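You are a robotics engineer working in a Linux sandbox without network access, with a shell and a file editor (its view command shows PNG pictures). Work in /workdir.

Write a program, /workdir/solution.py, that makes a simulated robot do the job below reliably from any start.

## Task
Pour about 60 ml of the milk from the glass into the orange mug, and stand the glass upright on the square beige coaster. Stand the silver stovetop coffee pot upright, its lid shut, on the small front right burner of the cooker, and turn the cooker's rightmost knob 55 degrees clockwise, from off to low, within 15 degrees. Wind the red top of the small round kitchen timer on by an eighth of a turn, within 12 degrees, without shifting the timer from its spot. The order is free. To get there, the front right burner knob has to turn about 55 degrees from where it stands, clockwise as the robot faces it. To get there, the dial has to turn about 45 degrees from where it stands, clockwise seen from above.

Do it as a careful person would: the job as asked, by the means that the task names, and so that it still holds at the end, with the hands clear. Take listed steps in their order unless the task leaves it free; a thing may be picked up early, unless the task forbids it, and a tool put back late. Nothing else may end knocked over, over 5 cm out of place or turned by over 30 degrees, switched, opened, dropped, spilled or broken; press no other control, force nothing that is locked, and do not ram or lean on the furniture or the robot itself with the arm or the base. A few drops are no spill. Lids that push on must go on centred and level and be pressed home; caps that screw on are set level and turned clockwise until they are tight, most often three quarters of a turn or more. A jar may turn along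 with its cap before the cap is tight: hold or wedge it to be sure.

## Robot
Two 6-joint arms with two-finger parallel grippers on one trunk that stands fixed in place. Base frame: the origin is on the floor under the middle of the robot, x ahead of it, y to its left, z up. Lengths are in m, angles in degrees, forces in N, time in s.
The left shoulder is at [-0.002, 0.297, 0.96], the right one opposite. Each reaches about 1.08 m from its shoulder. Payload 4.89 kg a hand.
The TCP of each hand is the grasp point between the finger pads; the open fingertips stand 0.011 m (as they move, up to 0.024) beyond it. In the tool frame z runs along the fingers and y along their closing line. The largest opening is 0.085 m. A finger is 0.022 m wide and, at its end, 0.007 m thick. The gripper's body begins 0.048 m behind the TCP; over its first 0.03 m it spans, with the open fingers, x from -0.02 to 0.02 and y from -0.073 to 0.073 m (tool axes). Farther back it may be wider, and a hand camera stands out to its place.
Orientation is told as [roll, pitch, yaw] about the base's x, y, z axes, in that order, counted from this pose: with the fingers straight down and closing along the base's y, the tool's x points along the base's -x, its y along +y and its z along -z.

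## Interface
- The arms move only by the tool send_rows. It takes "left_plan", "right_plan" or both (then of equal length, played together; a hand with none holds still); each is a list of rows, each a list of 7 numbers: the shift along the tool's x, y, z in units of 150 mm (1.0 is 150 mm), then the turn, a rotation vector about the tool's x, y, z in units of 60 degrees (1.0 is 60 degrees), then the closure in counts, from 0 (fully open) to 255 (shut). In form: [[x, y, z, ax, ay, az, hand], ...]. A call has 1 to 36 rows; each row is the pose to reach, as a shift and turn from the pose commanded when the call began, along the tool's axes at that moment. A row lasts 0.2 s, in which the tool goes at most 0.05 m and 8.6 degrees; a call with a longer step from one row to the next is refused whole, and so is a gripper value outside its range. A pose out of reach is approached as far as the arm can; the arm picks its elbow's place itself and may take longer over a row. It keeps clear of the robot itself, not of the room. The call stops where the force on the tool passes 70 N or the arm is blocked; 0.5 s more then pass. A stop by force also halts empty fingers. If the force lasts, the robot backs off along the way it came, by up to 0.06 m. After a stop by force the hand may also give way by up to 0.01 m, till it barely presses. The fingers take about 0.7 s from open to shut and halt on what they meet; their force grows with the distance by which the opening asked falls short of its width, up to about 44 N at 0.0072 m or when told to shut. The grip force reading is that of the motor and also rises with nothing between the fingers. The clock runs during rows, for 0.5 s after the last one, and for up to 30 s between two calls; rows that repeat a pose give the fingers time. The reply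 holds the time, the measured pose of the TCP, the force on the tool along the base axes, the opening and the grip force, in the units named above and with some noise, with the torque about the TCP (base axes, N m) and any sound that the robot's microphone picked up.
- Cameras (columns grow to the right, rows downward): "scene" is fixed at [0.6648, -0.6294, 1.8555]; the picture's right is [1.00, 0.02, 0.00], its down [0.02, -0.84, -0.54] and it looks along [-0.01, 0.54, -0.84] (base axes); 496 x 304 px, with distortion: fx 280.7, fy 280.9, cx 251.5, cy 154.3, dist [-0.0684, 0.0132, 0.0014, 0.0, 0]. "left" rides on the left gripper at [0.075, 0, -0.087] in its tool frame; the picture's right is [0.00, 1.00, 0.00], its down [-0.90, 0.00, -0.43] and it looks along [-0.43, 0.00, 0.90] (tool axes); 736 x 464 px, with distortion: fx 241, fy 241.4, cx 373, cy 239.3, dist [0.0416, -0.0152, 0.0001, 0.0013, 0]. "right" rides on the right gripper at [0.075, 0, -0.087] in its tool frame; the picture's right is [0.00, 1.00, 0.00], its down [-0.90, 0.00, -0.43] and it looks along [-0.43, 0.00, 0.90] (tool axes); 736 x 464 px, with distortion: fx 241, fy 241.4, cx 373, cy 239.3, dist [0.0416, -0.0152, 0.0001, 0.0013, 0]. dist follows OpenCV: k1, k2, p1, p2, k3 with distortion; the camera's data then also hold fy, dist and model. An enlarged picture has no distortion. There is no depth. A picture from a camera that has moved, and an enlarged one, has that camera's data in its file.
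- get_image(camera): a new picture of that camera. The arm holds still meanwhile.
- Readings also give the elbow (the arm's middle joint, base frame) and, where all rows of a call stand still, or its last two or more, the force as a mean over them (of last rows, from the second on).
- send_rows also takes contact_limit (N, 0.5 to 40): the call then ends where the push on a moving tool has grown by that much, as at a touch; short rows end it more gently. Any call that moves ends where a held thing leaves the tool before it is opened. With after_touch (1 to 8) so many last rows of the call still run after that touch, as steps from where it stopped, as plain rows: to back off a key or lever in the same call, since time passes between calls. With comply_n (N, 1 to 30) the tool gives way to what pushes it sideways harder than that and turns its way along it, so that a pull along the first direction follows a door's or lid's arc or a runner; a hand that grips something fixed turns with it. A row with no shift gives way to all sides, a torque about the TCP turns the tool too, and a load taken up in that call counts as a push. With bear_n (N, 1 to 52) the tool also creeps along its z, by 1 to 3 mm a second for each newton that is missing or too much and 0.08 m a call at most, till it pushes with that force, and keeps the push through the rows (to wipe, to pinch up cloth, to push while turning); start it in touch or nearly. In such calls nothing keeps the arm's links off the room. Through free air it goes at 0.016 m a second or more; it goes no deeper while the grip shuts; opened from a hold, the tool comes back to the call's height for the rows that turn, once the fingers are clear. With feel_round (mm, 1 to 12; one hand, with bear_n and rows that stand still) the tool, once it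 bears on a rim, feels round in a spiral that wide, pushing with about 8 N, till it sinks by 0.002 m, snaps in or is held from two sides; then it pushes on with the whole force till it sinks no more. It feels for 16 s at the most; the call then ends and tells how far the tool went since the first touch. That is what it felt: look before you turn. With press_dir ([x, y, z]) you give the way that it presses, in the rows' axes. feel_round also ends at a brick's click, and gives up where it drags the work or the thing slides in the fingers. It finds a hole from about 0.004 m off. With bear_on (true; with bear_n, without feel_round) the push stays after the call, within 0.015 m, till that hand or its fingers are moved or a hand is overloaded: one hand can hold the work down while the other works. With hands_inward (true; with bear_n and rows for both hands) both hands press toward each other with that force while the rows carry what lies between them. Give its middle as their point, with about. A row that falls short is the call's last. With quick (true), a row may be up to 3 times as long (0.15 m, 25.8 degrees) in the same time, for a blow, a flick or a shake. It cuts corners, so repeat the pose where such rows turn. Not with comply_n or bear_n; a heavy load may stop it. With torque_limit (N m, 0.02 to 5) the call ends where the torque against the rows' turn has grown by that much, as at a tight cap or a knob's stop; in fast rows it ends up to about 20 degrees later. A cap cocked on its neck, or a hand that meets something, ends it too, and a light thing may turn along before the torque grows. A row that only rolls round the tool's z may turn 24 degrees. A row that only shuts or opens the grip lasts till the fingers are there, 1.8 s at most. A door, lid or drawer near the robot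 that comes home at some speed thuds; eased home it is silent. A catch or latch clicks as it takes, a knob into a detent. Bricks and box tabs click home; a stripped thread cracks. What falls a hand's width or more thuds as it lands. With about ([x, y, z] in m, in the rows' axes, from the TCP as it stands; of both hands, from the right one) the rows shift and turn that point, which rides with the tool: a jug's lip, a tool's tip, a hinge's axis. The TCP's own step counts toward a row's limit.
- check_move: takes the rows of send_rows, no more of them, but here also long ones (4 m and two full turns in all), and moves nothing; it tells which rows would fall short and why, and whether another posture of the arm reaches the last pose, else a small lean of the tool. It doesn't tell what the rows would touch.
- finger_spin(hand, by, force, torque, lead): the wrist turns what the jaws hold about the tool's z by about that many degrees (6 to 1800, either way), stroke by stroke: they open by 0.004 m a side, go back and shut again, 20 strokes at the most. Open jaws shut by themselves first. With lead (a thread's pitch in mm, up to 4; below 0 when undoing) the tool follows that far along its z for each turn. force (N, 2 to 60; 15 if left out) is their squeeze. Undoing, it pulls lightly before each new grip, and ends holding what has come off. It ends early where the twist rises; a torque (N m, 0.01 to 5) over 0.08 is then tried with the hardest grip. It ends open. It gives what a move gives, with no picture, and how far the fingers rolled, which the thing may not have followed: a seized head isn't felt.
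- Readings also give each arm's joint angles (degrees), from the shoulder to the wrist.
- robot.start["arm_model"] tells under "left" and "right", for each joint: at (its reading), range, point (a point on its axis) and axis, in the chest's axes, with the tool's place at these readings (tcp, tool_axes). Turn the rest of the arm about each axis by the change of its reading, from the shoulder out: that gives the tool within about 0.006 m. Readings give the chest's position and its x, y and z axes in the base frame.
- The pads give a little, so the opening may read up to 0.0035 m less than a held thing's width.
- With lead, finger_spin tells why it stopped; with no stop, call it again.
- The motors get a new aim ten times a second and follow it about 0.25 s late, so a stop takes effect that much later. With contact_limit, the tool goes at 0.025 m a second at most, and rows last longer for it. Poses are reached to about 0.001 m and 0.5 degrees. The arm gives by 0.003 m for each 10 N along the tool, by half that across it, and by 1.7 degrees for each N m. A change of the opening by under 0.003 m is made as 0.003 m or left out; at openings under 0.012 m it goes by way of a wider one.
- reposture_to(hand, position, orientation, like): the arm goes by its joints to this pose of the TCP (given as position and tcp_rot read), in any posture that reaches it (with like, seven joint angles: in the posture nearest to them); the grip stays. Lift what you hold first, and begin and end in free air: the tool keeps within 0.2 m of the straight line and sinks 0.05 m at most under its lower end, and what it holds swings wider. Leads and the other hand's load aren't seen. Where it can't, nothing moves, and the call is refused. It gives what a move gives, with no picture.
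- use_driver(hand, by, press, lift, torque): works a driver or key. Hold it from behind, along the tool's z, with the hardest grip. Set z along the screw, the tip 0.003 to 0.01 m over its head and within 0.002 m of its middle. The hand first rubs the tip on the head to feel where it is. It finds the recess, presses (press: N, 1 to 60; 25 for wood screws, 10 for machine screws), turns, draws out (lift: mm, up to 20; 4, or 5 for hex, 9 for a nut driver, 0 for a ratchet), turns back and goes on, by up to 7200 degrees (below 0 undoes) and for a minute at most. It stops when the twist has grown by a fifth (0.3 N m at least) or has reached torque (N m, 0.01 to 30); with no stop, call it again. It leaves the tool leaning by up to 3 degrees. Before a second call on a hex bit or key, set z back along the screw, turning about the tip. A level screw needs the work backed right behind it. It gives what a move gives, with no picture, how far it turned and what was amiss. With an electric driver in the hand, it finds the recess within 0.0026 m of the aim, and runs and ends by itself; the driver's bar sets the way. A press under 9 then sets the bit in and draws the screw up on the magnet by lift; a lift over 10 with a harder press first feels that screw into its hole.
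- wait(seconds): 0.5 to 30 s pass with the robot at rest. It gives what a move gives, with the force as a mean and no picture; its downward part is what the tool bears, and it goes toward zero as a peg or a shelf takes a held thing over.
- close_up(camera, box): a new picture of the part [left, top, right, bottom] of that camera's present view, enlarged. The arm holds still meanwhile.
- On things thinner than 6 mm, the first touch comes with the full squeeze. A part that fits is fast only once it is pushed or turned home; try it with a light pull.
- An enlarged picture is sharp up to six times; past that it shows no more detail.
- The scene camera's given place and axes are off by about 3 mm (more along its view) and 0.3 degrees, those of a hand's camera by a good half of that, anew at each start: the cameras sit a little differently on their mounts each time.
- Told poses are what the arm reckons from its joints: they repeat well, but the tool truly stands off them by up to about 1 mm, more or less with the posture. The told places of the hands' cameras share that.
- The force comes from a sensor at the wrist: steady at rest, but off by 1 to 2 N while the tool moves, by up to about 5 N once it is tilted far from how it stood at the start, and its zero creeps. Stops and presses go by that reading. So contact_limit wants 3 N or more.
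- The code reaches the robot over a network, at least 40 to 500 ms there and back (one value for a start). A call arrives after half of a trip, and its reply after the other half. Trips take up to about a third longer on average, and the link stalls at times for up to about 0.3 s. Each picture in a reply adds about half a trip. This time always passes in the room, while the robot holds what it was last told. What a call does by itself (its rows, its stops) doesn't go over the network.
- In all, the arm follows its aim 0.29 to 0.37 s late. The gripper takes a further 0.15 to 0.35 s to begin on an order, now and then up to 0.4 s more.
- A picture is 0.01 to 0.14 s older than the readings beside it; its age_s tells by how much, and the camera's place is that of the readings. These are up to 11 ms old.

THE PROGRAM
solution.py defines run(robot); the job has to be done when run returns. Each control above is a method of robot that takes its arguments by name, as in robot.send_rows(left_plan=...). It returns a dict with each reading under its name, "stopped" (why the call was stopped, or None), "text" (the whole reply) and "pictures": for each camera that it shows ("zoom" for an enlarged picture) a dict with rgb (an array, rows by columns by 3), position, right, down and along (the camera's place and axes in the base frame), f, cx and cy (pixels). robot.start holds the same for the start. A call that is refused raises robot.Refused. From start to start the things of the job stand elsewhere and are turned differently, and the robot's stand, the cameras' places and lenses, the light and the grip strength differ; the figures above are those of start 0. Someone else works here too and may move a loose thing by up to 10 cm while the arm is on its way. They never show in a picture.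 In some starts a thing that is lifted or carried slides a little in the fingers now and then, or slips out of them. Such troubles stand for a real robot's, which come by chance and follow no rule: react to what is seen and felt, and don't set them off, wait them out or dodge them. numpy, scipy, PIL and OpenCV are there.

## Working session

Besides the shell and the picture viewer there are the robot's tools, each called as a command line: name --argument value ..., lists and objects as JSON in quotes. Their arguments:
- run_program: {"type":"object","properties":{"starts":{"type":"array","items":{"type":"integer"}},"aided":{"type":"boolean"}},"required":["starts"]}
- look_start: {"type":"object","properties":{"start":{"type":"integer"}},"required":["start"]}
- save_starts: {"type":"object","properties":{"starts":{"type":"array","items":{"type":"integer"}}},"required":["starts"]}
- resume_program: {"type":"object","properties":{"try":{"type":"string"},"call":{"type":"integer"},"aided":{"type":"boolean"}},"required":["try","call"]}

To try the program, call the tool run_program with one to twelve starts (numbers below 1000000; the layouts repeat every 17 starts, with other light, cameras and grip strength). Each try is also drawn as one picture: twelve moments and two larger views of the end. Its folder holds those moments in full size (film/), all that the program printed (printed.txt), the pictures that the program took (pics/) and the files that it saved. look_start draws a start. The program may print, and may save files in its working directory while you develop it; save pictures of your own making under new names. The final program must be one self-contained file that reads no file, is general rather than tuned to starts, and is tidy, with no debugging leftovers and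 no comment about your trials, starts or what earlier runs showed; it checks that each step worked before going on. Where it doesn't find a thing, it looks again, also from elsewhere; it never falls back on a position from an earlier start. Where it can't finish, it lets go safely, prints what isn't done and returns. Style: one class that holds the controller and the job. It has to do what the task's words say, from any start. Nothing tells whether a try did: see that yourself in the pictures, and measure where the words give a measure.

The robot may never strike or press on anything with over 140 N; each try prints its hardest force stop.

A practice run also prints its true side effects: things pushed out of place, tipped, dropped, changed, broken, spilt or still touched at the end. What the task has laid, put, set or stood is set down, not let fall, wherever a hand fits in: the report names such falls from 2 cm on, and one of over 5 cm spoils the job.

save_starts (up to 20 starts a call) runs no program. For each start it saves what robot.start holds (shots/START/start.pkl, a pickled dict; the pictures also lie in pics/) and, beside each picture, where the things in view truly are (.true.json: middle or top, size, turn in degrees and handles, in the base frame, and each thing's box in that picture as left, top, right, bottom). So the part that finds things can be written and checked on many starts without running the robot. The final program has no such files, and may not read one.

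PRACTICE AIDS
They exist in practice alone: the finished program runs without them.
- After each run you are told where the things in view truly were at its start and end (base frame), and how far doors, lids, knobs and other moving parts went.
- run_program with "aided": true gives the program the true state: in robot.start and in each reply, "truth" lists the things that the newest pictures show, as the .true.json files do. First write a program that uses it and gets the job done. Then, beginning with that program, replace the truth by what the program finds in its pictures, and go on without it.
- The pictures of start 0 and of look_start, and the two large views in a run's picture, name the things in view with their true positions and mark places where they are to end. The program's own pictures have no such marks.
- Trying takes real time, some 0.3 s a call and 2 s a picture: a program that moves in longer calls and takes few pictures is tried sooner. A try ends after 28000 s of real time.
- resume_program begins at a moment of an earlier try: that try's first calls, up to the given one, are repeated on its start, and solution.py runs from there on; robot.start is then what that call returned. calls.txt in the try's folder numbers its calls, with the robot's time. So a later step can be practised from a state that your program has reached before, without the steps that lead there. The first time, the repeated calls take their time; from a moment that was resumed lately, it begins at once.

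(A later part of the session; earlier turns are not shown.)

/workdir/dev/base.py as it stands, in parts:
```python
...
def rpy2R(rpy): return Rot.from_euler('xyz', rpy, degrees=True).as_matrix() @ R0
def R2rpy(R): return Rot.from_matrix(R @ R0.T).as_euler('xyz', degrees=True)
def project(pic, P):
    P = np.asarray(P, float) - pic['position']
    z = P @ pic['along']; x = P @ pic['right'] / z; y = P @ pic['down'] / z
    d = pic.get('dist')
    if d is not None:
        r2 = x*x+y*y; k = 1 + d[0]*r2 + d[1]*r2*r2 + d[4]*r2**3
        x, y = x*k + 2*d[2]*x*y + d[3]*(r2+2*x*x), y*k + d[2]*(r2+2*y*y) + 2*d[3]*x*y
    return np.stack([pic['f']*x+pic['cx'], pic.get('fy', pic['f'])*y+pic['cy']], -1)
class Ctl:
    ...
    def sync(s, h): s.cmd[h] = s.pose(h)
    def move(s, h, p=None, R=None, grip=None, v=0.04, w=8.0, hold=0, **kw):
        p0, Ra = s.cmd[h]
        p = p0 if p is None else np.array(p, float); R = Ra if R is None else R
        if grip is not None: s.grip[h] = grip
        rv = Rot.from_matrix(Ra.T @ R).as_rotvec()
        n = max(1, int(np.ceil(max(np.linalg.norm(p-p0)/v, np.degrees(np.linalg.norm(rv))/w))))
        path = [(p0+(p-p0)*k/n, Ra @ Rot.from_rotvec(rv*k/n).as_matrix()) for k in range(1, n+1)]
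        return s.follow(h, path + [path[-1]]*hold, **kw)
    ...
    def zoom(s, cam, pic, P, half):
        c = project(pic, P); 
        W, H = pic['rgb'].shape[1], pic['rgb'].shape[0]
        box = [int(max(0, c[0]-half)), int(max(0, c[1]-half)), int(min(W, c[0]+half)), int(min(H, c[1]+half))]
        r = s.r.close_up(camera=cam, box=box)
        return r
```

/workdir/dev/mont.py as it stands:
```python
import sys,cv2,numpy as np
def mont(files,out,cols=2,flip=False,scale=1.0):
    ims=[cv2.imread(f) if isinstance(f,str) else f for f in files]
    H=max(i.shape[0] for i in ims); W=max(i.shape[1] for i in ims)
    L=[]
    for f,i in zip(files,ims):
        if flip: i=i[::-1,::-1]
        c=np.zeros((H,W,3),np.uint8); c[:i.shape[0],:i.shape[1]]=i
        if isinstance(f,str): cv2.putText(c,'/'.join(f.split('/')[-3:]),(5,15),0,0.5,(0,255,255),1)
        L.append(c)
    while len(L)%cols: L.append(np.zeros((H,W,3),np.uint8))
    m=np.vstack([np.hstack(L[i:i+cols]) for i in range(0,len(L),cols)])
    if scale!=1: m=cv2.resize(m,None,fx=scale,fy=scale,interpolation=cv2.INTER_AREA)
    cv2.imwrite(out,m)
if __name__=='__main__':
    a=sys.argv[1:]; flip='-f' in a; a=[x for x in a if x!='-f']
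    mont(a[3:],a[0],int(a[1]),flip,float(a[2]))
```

View /tmp/a.png

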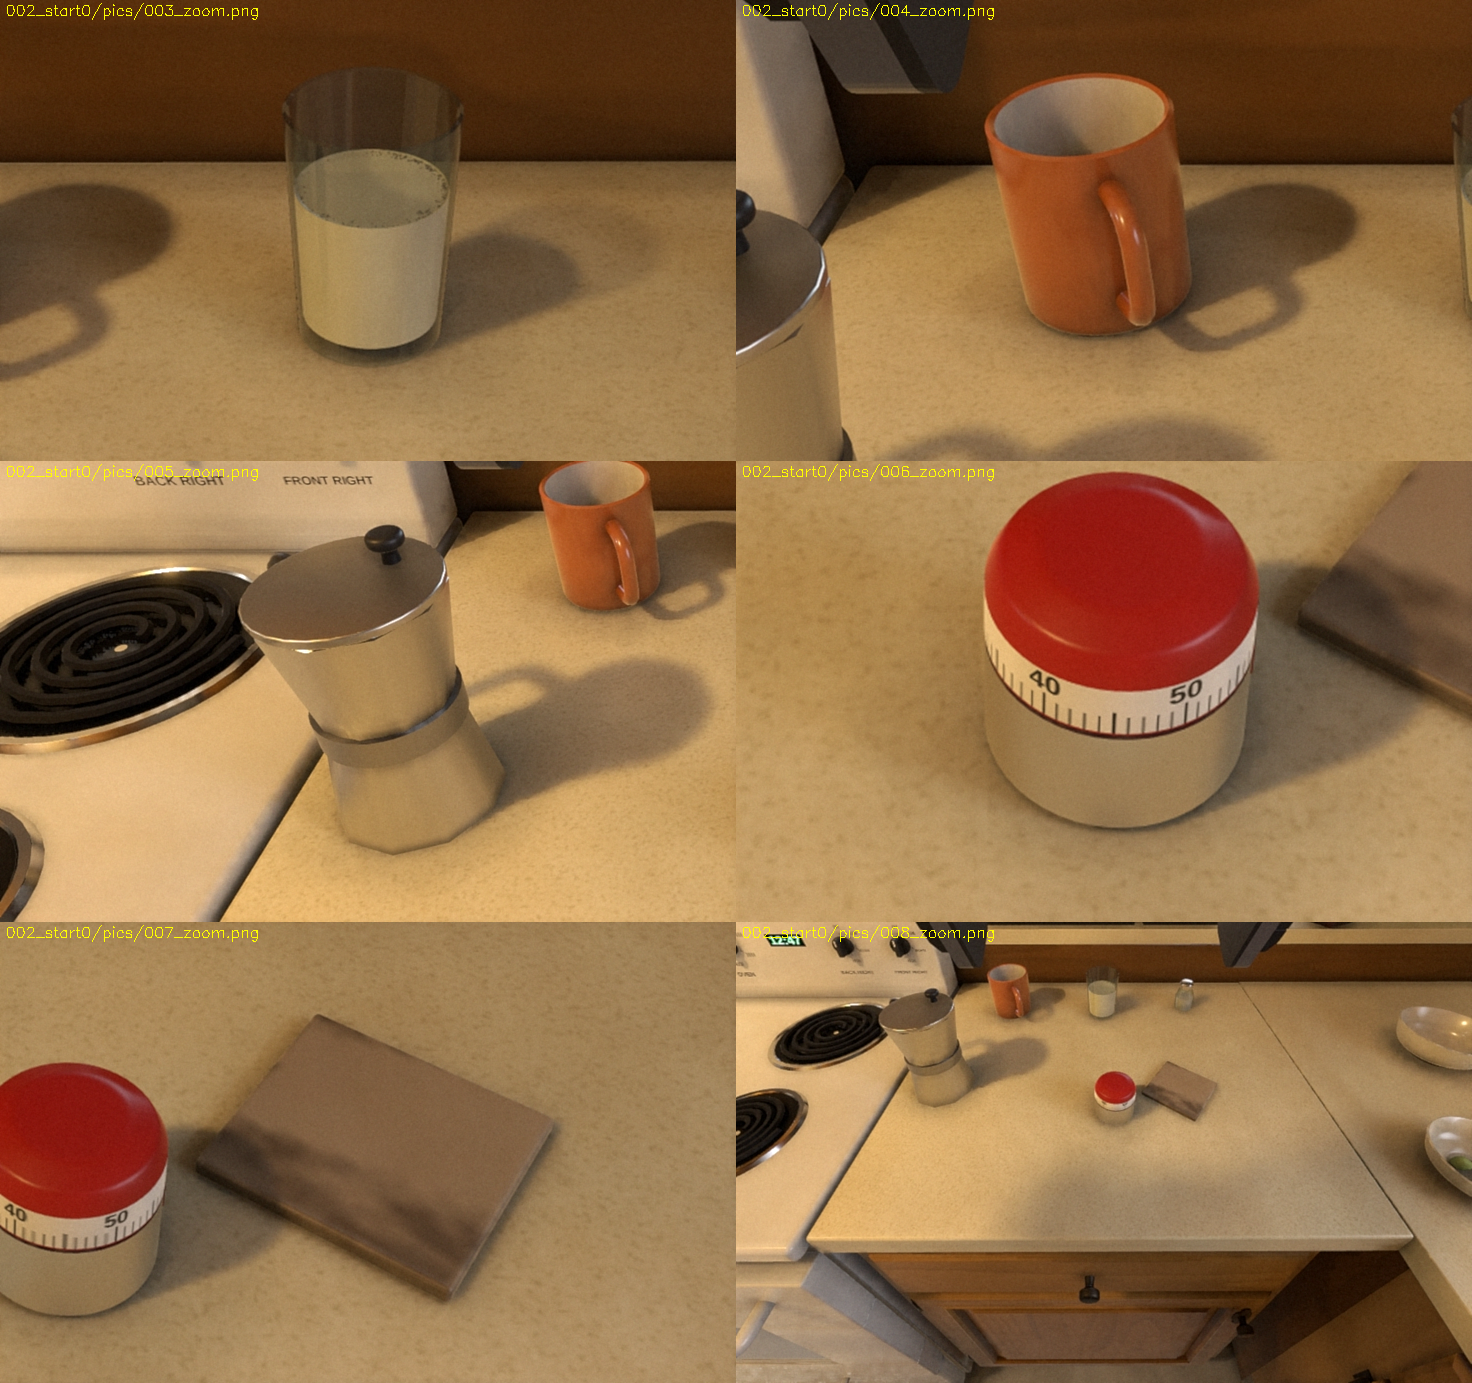

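View /tmp/b.png

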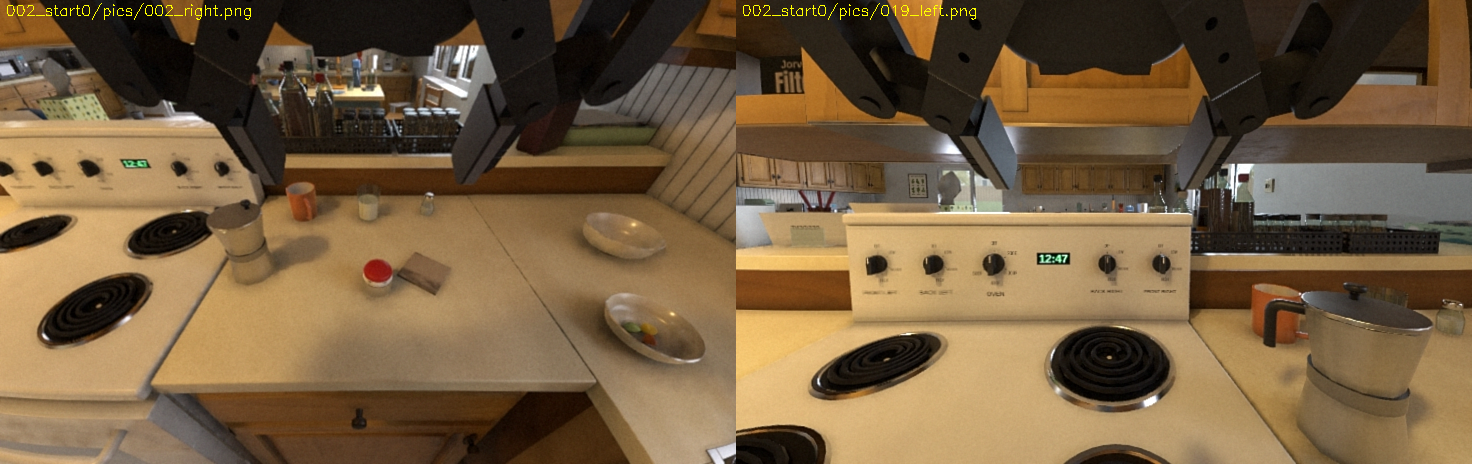

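```bash
cd /workdir; cat > dev/geo.py <<'EOF'
import json, cv2, numpy as np, sys
sys.path.insert(0,'/workdir/dev')
from base import *
def load(path):
    p=json.load(open(path[:-4]+'.json'))
    for k in ('position','right','down','along','dist'):
        if k in p: p[k]=np.array(p[k],float)
    p['rgb']=cv2.imread(path)[:,:,::-1].copy(); return p
def ray(pic,uv):
    uv=np.array(uv,float).reshape(-1,1,2)
    K=np.array([[pic['f'],0,pic['cx']],[0,pic.get('fy',pic['f']),pic['cy']],[0,0,1]])
    n=cv2.undistortPoints(uv,K,pic.get('dist',np.zeros(5))).reshape(-1,2)
    d=n[:,:1]*pic['right']+n[:,1:]*pic['down']+pic['along']
    return d/np.linalg.norm(d,axis=1,keepdims=True)
def onplane(pic,uv,axis,val):
    d=ray(pic,uv); return pic['position']+d*((val-pic['position'][axis])/d[:,axis])[:,None]
def draw(pic,curves,scale=1,flip=False):
    im=cv2.resize(pic['rgb'][:,:,::-1].copy(),None,fx=scale,fy=scale,interpolation=cv2.INTER_CUBIC)
    for c in curves:
        c=np.array(c,float)
        if len(c)==2: c=np.linspace(c[0],c[1],80)
        z=(c-pic['position'])@pic['along']; 
        n=np.linalg.norm(c-pic['position'],axis=1)
        c=c[z>0.35*n]
        if len(c)<1: continue
        for u in (project(pic,c)+0.5)*scale-0.5:
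            if 0<=u[0]<im.shape[1]-1 and 0<=u[1]<im.shape[0]-1: im[int(round(u[1])),int(round(u[0]))]=(0,255,0)
    return im[::-1,::-1].copy() if flip else im
EOF
python3 -c "
import sys; sys.path.insert(0,'dev')
from geo import *
np.set_printoptions(precision=3,suppress=True)
R=load('runs/002_start0/pics/002_right.png'); L=load('runs/002_start0/pics/019_left.png')
fl=lambda *p:[(735-u,463-v) for u,v in p]
print('counter corners',onplane(R,fl((153,385),(596,382),(262,197),(468,194)),2,0.91))
print('cooker',onplane(L,fl((850-736,220),(1192-736,218),(1190-736,320),(853-736,320),(1160-736,263),(1106-736,263),(993-736,263),(933-736,263),(876-736,263)),0,1.015))
print('burners',onplane(L,fl((1109-736,357),(882-736,358)),2,0.928))
# cupboard lower front edge: line along y
d=ray(L,fl((1090-736,124),(780-736,122),(1400-736,120)));print(d, L['position'], d[:,2]/d[:,0])
for s,pts in ((11,[(0,330/2),(300/2,170/2),(520/2,40/2)]),(15,[((1480-992)/2,30/2),((1800-992)/2,240/2),((1980-992)/2,345/2)])):
    S=load(f'shots/{s}/pics/000_scene.png'); d=ray(S,pts); print(S['position'],d[:,2]/d[:,0])
d=ray(R,fl((365,50)));print(R['position'],d[:,2]/d[:,0])
"
```

```text
counter corners [[ 0.504  0.074  0.91 ]
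 [ 0.506 -0.621  0.91 ]
 [ 1.082  0.097  0.91 ]
 [ 1.104 -0.633  0.91 ]]
cooker [[1.015 0.827 1.144]
 [1.015 0.094 1.149]
 [1.015 0.092 0.92 ]
 [1.015 0.838 0.924]
 [1.015 0.162 1.049]
 [1.015 0.282 1.049]
 [1.015 0.531 1.049]
 [1.015 0.66  1.05 ]
 [1.015 0.78  1.051]]
burners [[0.869 0.281 0.928]
 [0.873 0.651 0.928]]
[[ 0.952  0.029  0.304]
 [ 0.616  0.763  0.195]
 [ 0.628 -0.75   0.207]] [0.487 0.3   1.179] [0.32  0.317 0.33 ]
[0.437 0.685 1.625] [-0.544 -0.596 -0.611]
[ 0.207 -0.618  1.93 ] [-0.82  -0.846 -0.827]
[ 0.342 -0.249  1.342] [-0.022]
```

```bash
cd /workdir; cat > dev/kin.py <<'EOF'
Z = np.array([0, 0, 1.0])
def ik(side, p, R, flip):
    s = 1 if side == 'left' else -1
    W = p - 0.242*R[:, 2] - np.array([0.06, 0.42*s, 0.96])
    rho = np.hypot(W[0], W[1]); psi = np.arctan2(W[1], W[0]) + s*np.arcsin(0.134/rho)
    er = np.array([np.cos(psi), np.sin(psi), 0]); inw = -s*np.array([-np.sin(psi), np.cos(psi), 0])
    q5 = np.arccos(np.clip(R[:, 2] @ inw, -1, 1))*(-1 if flip else 1)
    d = (R[:, 2]-np.cos(q5)*inw)/np.sin(q5)
    phi = np.arctan2(-d @ er, -d[2]); a5 = np.cos(phi)*er - np.sin(phi)*Z
    V = W-0.1*a5; r, h = V @ er, V[2]
    c = (r*r+h*h-0.425**2-0.392**2)/(2*0.425*0.392)
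    if abs(c) > 1: return None
    q3 = np.arccos(c); q2 = np.arctan2(r, h) - np.arctan2(0.392*np.sin(q3), 0.425+0.392*np.cos(q3))
    q4 = (q2+q3-phi+np.radians(76)) % (2*np.pi) - np.radians(76)
    q6 = np.arctan2(s*np.cross(R[:, 2], a5) @ R[:, 0], -a5 @ R[:, 0])
    return np.degrees([-s*psi, q2, 0, q3, q4, q5, q6])
def side_R(az, pitch, roll=0):
    """camera up, fingers along azimuth az, pitched down by pitch"""
    B = np.array([[0, 0, 1.0], [0, -1, 0], [1, 0, 0]])
    return Rot.from_euler('ZYX', [az, pitch, roll], degrees=True).as_matrix() @ B
EOF
cat dev/base.py dev/kin.py > /tmp/k.py; python3 -c "
exec(open('/tmp/k.py').read())
np.set_printoptions(precision=1,suppress=True)
print(ik('left',np.array([0.3709, 0.1143, 1.3058]),rpy2R([0,0,0]),False))
print(ik('right',np.array([0.4501, -0.2499, 1.3004]),rpy2R([-0.2,-27.9,-0.2]),False))
print(ik('left',np.array([0.6002, 0.2999, 1.2001]),rpy2R([-0.1,-59.9,-0.1]),False))
print(ik('right',np.array([0.5,-0.15,1.0]),rpy2R([0,-64.5,0]),False))
for p in ([0.6,0.3,1.2],[0.85,0.16,1.05],[0.997,0.16,1.05],[0.757,0.025,0.975],[0.645,0.28,1.0],[0.545,0.33,1.0],[0.49,0.06,0.975]):
  print(p,ik('left',np.array(p),side_R(0,5),True),ik('left',np.array(p),side_R(-50,5),True),ik('left',np.array(p),side_R(0,30),True))
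print(R2rpy(side_R(0,20)),R2rpy(side_R(-30,0)))
"
cat dev/base.py dev/kin.py > solution.py; cat >> solution.py <<'EOF'
def run(robot):
    c = Ctl(robot)
    T = {t['name']: t for t in robot.start['truth']}
    def repo(h, p, R, flip):
        q = ik(h, np.array(p), R, flip); print('want', q)
        try:
            c.last = robot.reposture_to(hand=h, position=list(p), orientation=[float(v) for v in R2rpy(R)], like=[float(v) for v in q])
        except robot.Refused as e:
            print('refused', e); return False
        c.sync(h); print(c.last['text']); return True
    c.move('right', [0.5, -0.17, 1.1], rpy2R([0, -64.5, 0]))
    c.move('right', [0.5, -0.17, 1.02], hold=2)
    pic = robot.get_image(camera='right')['pictures']['right']
    for n, half in (('milk glass', 36), ('mug', 36), ('stovetop coffee pot', 80), ('kitchen timer', 45)):
        c.zoom('right', pic, T[n]['centre'], half)
    c.move('right', [0.5, -0.25, 1.15])
    tc = np.array(T['dial']['centre'])
    c.move('right', tc+[0, 0, 0.12], rpy2R([0, 0, 20]), hold=2)
    robot.get_image(camera='right')
    r = c.move('right', [tc[0], tc[1], 0.968], v=0.02, hold=2); print(r['text'])
    robot.get_image(camera='right')
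    r = c.move('right', grip=110, hold=5); print(r['text'])
    robot.get_image(camera='right')
    for k in range(3):
        r = c.move('right', R=rpy2R([0, 0, 5-15*k]), w=4, hold=2); print(r['text'], [t for t in r['truth'] if t['name'] in ('dial', 'kitchen timer')])
    r = c.move('right', grip=0, hold=4)
    c.move('right', tc+[0, 0, 0.12])
    r = robot.get_image(camera='right'); print([t for t in r['truth'] if t['name'] in ('dial', 'kitchen timer')])
    c.move('right', [0.45, -0.4, 1.25], rpy2R([0, 0, 0]))
    c.move('left', [0.5, 0.35, 1.25])
    if repo('left', [0.6, 0.3, 1.2], side_R(0, 10), True):
        pic = robot.get_image(camera='left')['pictures']['left']
        c.move('left', [0.88, 0.2, 1.08], side_R(0, 0), hold=2)
        pic = robot.get_image(camera='left')['pictures']['left']
        c.zoom('left', pic, T['front right burner knob']['centre'], 40)
        c.move('left', [0.93, 0.33, 1.06], side_R(-30, 0), hold=2)
        pic = robot.get_image(camera='left')['pictures']['left']
        c.zoom('left', pic, T['front right burner knob']['centre'], 40)
        r = robot.get_image(camera='scene')
        c.zoom('scene', r['pictures']['scene'], [0.8, 0.33, 1.1], 50)
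    repo('right', [0.55, -0.4, 1.2], side_R(0, 20), True)
    r = robot.get_image(camera='right'); print([t for t in r['truth'] if t['name'] in ('dial', 'kitchen timer')])
    r = robot.get_image(camera='scene')
    c.zoom('scene', r['pictures']['scene'], [0.4, -0.4, 1.25], 100)
EOF
```

```text
[26.6 -5.5  0.  70.7 65.1 90.  26.6]
[  7.4 -23.    0.   95.7 100.4  93.8   6.8]
[ -2.6 -12.4   0.  123.3 170.8  87.6  -1.3]
[ 28.1  14.8   0.  140.1 216.4 115.1  12.9]
[0.6, 0.3, 1.2] [ -2.7 -11.7   0.  109.9   3.1 -87.3  -0.2] [-29.6   3.4   0.   97.4 -15.1 -11.5 -25.4] [ -2.4  -2.2   0.   88.8 -33.4 -87.9  -1.2]
[0.85, 0.16, 1.05] [  12.6   33.8    0.    77.6   16.2 -102.6    1.1] [ -5.3  39.    0.   68.9   9.1 -35.   -7.2] [  12.    41.4    0.    51.7  -27.4 -100.3    6. ]
[0.997, 0.16, 1.05] [  10.1   55.2    0.    39.5   -0.4 -100.1    0.9] [ -4.3  73.1   0.    4.2 -21.2 -36.   -6.9] None
[0.757, 0.025, 0.975] [  28.1   37.9    0.    82.8   25.  -118.     2.7] [  7.9  35.5   0.   87.   25.8 -48.1  -4.5] [  26.7   42.4    0.    61.5  -19.  -112.9   14.1]
[0.645, 0.28, 1.0] [  1.    8.3   0.  123.2  36.5 -91.    0.1] [-24.   18.7   0.  110.2  21.3 -16.8 -16.9] [  0.9  10.1   0.  105.7  -4.2 -90.8   0.5]
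[0.545, 0.33, 1.0] [-10.8  -8.4   0.  139.9  36.4 -79.3  -0.9] [-39.   23.8   0.  118.  -26.7  -5.1 -78.4] [ -9.5  -5.8   0.  122.4  -3.7 -81.8  -4.8]
[0.49, 0.06, 0.975] [  43.1   15.7    0.   118.6   37.5 -132.9    4.7] [  8.3   5.7   0.  131.4  40.5 -48.5  -4.4] [  40.    16.2    0.   103.1   -7.6 -123.8   22.8]
[  0.  70. 180.] [-150.   90.    0.]<sys>:0: UserWarning: Gimbal lock detected. Setting third angle to zero since it is not possible to uniquely determine all angles.
```

run_program --starts '[0]' --aided true

```text
start 0: the program ran to its end; ended at 54 s after 36 calls; force stops 0; side effects: none; picture: runs/003_start0/film.png
truly, at the start (base frame, m): milk glass middle [0.96, -0.265, 0.96], turned 173.0 degrees; mug middle [0.956, -0.074, 0.958], turned -154.0 degrees; coaster middle [0.732, -0.392, 0.913], turned 144.0 degrees; stovetop coffee pot middle [0.757, 0.025, 0.985], turned 54.0 degrees; front right burner top [0.645, 0.28, 0.928], turned -90.0 degrees; front right burner knob middle [1.005, 0.16, 1.05], turned to 0.0 degrees (shut 0.0, open 165.0); dial middle [0.691, -0.279, 0.958], turned to 0.0 degrees (shut 0.0, open 355.0); kitchen timer middle [0.691, -0.279, 0.927], turned -5.0 degrees
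truly, at the end (base frame, m): milk glass middle [0.96, -0.265, 0.96], turned 173.0 degrees; mug middle [0.956, -0.074, 0.958], turned -154.0 degrees; coaster middle [0.732, -0.392, 0.913], turned 144.0 degrees; stovetop coffee pot middle [0.757, 0.025, 0.985], turned 54.0 degrees; front right burner top [0.645, 0.28, 0.928], turned -90.0 degrees; front right burner knob middle [1.005, 0.16, 1.05], turned to 0.0 degrees (shut 0.0, open 165.0); dial middle [0.691, -0.279, 0.958], turned to 7.1 degrees (shut 0.0, open 355.0); kitchen timer middle [0.691, -0.279, 0.927], turned -40.0 degrees; back right burner knob middle [1.005, 0.28, 1.05], turned to 0.0 degrees (shut 0.0, open 165.0); oven knob middle [1.005, 0.53, 1.05], turned to 0.0 degrees (shut 0.0, open 240.0); back left burner knob middle [1.005, 0.66, 1.05], turned to 0.0 degrees (shut 0.0, open 165.0); stovetop coffee pot lid middle [0.747, 0.008, 1.065], turned to -0.0 degrees (shut 0.0, open 105.0); hot sauce bottle middle [1.2, 0.05, 1.136], turned 110.0 degrees; rice vinegar bottle middle [1.295, 0.102, 1.166], turned 110.0 degrees; scrap dish middle [0.58, -0.75, 0.931], turned -180.0 degrees
truly, parts that move: front right burner knob turns from 0 (shut) to 165 (open) degrees: 0 at the start, 0 to 0 on the way, 0 at the end; dial turns from 0 (shut) to 355 (open) degrees: 0 at the start, 0 to 10 on the way, 7.1 at the end; stovetop coffee pot lid turns from 0 (shut) to 105 (open) degrees: -0 at the start, -0 to -0 on the way, -0 at the end; pan cabinet drawer slides from 0 (shut) to 404 (open) mm: 0 at the start, 0 to 0 on the way, 0 at the end; back right burner knob turns from 0 (shut) to 165 (open) degrees: 0 at the start, 0 to 0 on the way, 0 at the end; oven knob turns from 0 (shut) to 240 (open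) degrees: 0 at the start, 0 to 0 on the way, 0 at the end; back left burner knob turns from 0 (shut) to 165 (open) degrees: 0 at the start, 0 to 0 on the way, 0 at the end
'axis': [0.0, 0.0, -1.0], 'pivot': [0.691, -0.279, 0.949], 'now': 10.0, 'shut_open': [0.0, 355.0]}, {'name': 'kitchen timer', 'centre': [0.691, -0.279, 0.927], 'size': [0.062, 0.062, 0.034], 'yaw': -40.0, 'tilt': 0, 'foot_top_z': [0.91, 0.944]}]
[{'name': 'dial', 'centre': [0.691, -0.279, 0.958], 'moves': 'turns', 'axis': [0.0, 0.0, -1.0], 'pivot': [0.691, -0.279, 0.949], 'now': 9.5, 'shut_open': [0.0, 355.0]}, {'name': 'kitchen timer', 'centre': [0.691, -0.279, 0.927], 'size': [0.062, 0.062, 0.034], 'yaw': -40.0, 'tilt': 0, 'foot_top_z': [0.91, 0.944]}]
want [ -2.68494584 -10.45197673   0.         105.93379847  -4.52894596
 -87.35587373  -0.46656722]
t: 39.6
left_position: [0.6, 0.3001, 1.1998]
left_tcp_rot: [-0.9, 80.1, 179.1]
left_wrist_force: [-0.8, 0.0, -0.9]
left_wrist_torque: [0.08, -0.18, 0.06]
left_finger_gap: 0.0851
left_grip_force: 0.1
left_joint angles: [-2.8, -10.5, 0.0, 106.0, -4.4, -87.3, -0.6]
left_elbow: [-0.0172, 0.4091, 1.3781]
right_position: [0.45, -0.3993, 1.2495]
right_tcp_rot: [0.1, -0.1, 0.1]
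right_wrist_force: [-0.1, -0.1, 0.3]
right_wrist_torque: [0.02, -0.02, 0.01]
right_finger_gap: 0.0851
right_grip_force: 0.1
right_joint angles: [-17.1, -14.5, 0.0, 86.7, 72.2, 89.9, -17.2]
right_elbow: [-0.0402, -0.3819, 1.3711]
chest position: [0.0001, -0.0001, 0.9602]
chest axes: [[1.0, 0.0, -0.0001], [0.0, 1.0, 0.0], [0.0001, 0.0, 1.0]]
want [-26.22978479 -17.46587004   0.         106.00029906 -23.55047065
 -65.46065345  -9.56536841]
t: 52.3
left_position: [0.9293, 0.3294, 1.0594]
left_tcp_rot: [8.9, 89.8, 159.1]
left_wrist_force: [-0.5, 0.1, -2.0]
left_wrist_torque: [-0.01, -0.23, 0.11]
left_finger_gap: 0.0851
left_grip_force: 0.1
left_joint angles: [-14.3, 40.3, 0.0, 68.1, 18.1, -46.0, -0.2]
left_elbow: [0.328, 0.4809, 1.2841]
right_position: [0.5501, -0.4006, 1.1999]
right_tcp_rot: [-0.4, 70.0, 179.5]
right_wrist_force: [2.3, 3.7, -3.5]
right_wrist_torque: [-0.2, -0.39, -0.4]
right_finger_gap: 0.0851
right_grip_force: 0.1
right_joint angles: [-26.2, -17.5, 0.0, 106.0, -23.6, -65.5, -9.4]
right_elbow: [-0.051, -0.3571, 1.3649]
chest position: [-0.0, -0.0001, 0.9602]
chest axes: [[1.0, 0.0, 0.0], [0.0, 1.0, 0.0], [0.0, 0.0, 1.0]]
[{'name': 'dial', 'centre': [0.691, -0.279, 0.958], 'moves': 'turns', 'axis': [0.0, 0.0, -1.0], 'pivot': [0.691, -0.279, 0.949], 'now': 7.3, 'shut_open': [0.0, 355.0]}, {'name': 'kitchen timer', 'centre': [0.691, -0.279, 0.927], 'size': [0.062, 0.062, 0.034], 'yaw': -40.0, 'tilt': 0, 'foot_top_z': [0.91, 0.944]}]
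```

```bash
cd /workdir; grep -E "^t:|right_(pos|tcp|wrist|finger|grip|mean)|dial|STOP|refus" runs/003_start0/printed.txt | cut -c1-400 | head -60; ls runs/003_start0/pics/*.png; python3 dev/mont.py /tmp/a.png 2 1 -f $(ls runs/003_start0/pics/*.png | sed -n 4,11p);  python3 dev/mont.py /tmp/b.png 2 1 $(ls runs/003_start0/pics/*.png | sed -n 13,22p)
```

```text
t: 15.0
right_position: [0.6912, -0.2786, 0.9677]
right_tcp_rot: [-0.1, 0.1, 20.0]
right_wrist_force: [-0.3, 0.3, 0.4]
right_mean force: [-0.09, 0.17, 0.17]
right_wrist_torque: [-0.04, -0.06, 0.01]
right_finger_gap: 0.0851
right_grip_force: 0.0
t: 18.5
right_position: [0.6912, -0.2786, 0.9679]
right_tcp_rot: [0.0, 0.1, 20.0]
right_wrist_force: [-0.1, 0.2, 1.0]
right_mean force: [-0.22, 0.29, 0.71]
right_wrist_torque: [0.0, -0.04, 0.02]
right_finger_gap: 0.0617
right_grip_force: 43.5
t: 21.1
right_position: [0.6911, -0.2785, 0.9679]
right_tcp_rot: [0.0, 0.1, 5.0]
right_wrist_force: [0.3, -0.4, 0.4]
right_mean force: [0.28, -0.2, 0.33]
right_wrist_torque: [0.01, 0.02, 0.03]
right_finger_gap: 0.0617
right_grip_force: 44.3
chest axes: [[1.0, 0.0, 0.0], [0.0, 1.0, 0.0], [0.0, 0.0, 1.0]] [{'name': 'dial', 'centre': [0.691, -0.279, 0.958], 'moves': 'turns', 'axis': [0.0, 0.0, -1.0], 'pivot': [0.691, -0.279, 0.949], 'now': 6.6, 'shut_open': [0.0, 355.0]}, {'name': 'kitchen timer', 'centre': [0.691, -0.279, 0.927], 'size': [0.062, 0.062, 0.034], 'yaw': -14.0, 'tilt': 0, 'foot_top_z': [0.91, 0.944]}]
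t: 23.2
right_position: [0.6911, -0.2785, 0.9679]
right_tcp_rot: [0.0, 0.1, -9.8]
right_wrist_force: [-0.2, 0.0, 0.1]
right_mean force: [-0.14, -0.11, 0.05]
right_wrist_torque: [-0.03, -0.03, 0.02]
right_finger_gap: 0.0617
right_grip_force: 44.1
chest axes: [[1.0, 0.0, 0.0], [0.0, 1.0, 0.0], [0.0, 0.0, 1.0]] [{'name': 'dial', 'centre': [0.691, -0.279, 0.958], 'moves': 'turns', 'axis': [0.0, 0.0, -1.0], 'pivot': [0.691, -0.279, 0.949], 'now': 8.7, 'shut_open': [0.0, 355.0]}, {'name': 'kitchen timer', 'centre': [0.691, -0.279, 0.927], 'size': [0.062, 0.062, 0.034], 'yaw': -26.0, 'tilt': 0, 'foot_top_z': [0.91, 0.944]}]
t: 25.4
right_position: [0.691, -0.2783, 0.9679]
right_tcp_rot: [0.0, 0.1, -24.9]
right_wrist_force: [-0.4, 0.6, 0.2]
right_mean force: [-0.47, 0.54, 0.3]
right_wrist_torque: [-0.01, -0.05, 0.03]
right_finger_gap: 0.0617
right_grip_force: 43.7
chest axes: [[1.0, 0.0, 0.0], [0.0, 1.0, 0.0], [0.0, 0.0, 1.0]] [{'name': 'dial', 'centre': [0.691, -0.279, 0.958], 'moves': 'turns', 'axis': [0.0, 0.0, -1.0], 'pivot': [0.691, -0.279, 0.949], 'now': 10.0, 'shut_open': [0.0, 355.0]}, {'name': 'kitchen timer', 'centre': [0.691, -0.279, 0.927], 'size': [0.062, 0.062, 0.034], 'yaw': -40.0, 'tilt': 0, 'foot_top_z': [0.91, 0.944]}]
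[{'name': 'dial', 'centre': [0.691, -0.279, 0.958], 'moves': 'turns', 'axis': [0.0, 0.0, -1.0], 'pivot': [0.691, -0.279, 0.949], 'now': 9.5, 'shut_open': [0.0, 355.0]}, {'name': 'kitchen timer', 'centre': [0.691, -0.279, 0.927], 'size': [0.062, 0.062, 0.034], 'yaw': -40.0, 'tilt': 0, 'foot_top_z': [0.91, 0.944]}]
t: 39.6
right_position: [0.45, -0.3993, 1.2495]
right_tcp_rot: [0.1, -0.1, 0.1]
right_wrist_force: [-0.1, -0.1, 0.3]
right_wrist_torque: [0.02, -0.02, 0.01]
right_finger_gap: 0.0851
right_grip_force: 0.1
t: 52.3
right_position: [0.5501, -0.4006, 1.1999]
right_tcp_rot: [-0.4, 70.0, 179.5]
right_wrist_force: [2.3, 3.7, -3.5]
right_wrist_torque: [-0.2, -0.39, -0.4]
right_finger_gap: 0.0851
right_grip_force: 0.1
[{'name': 'dial', 'centre': [0.691, -0.279, 0.958], 'moves': 'turns', 'axis': [0.0, 0.0, -1.0], 'pivot': [0.691, -0.279, 0.949], 'now': 7.3, 'shut_open': [0.0, 355.0]}, {'name': 'kitchen timer', 'centre': [0.691, -0.279, 0.927], 'size': [0.062, 0.062, 0.034], 'yaw': -40.0, 'tilt': 0, 'foot_top_z': [0.91, 0.944]}]
runs/003_start0/pics/000_left.png
runs/003_start0/pics/000_right.png
runs/003_start0/pics/000_scene.png
runs/003_start0/pics/003_right.png
runs/003_start0/pics/004_zoom.png
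runs/003_start0/pics/006_zoom.png
runs/003_start0/pics/007_zoom.png
runs/003_start0/pics/008_zoom.png
runs/003_start0/pics/012_right.png
runs/003_start0/pics/014_right.png
runs/003_start0/pics/017_right.png
runs/003_start0/pics/024_right.png
runs/003_start0/pics/030_left.png
runs/003_start0/pics/032_left.png
runs/003_start0/pics/033_zoom.png
runs/003_start0/pics/036_left.png
runs/003_start0/pics/037_zoom.png
runs/003_start0/pics/038_scene.png
runs/003_start0/pics/039_zoom.png
runs/003_start0/pics/041_right.png
runs/003_start0/pics/043_scene.png
runs/003_start0/pics/044_zoom.png
```

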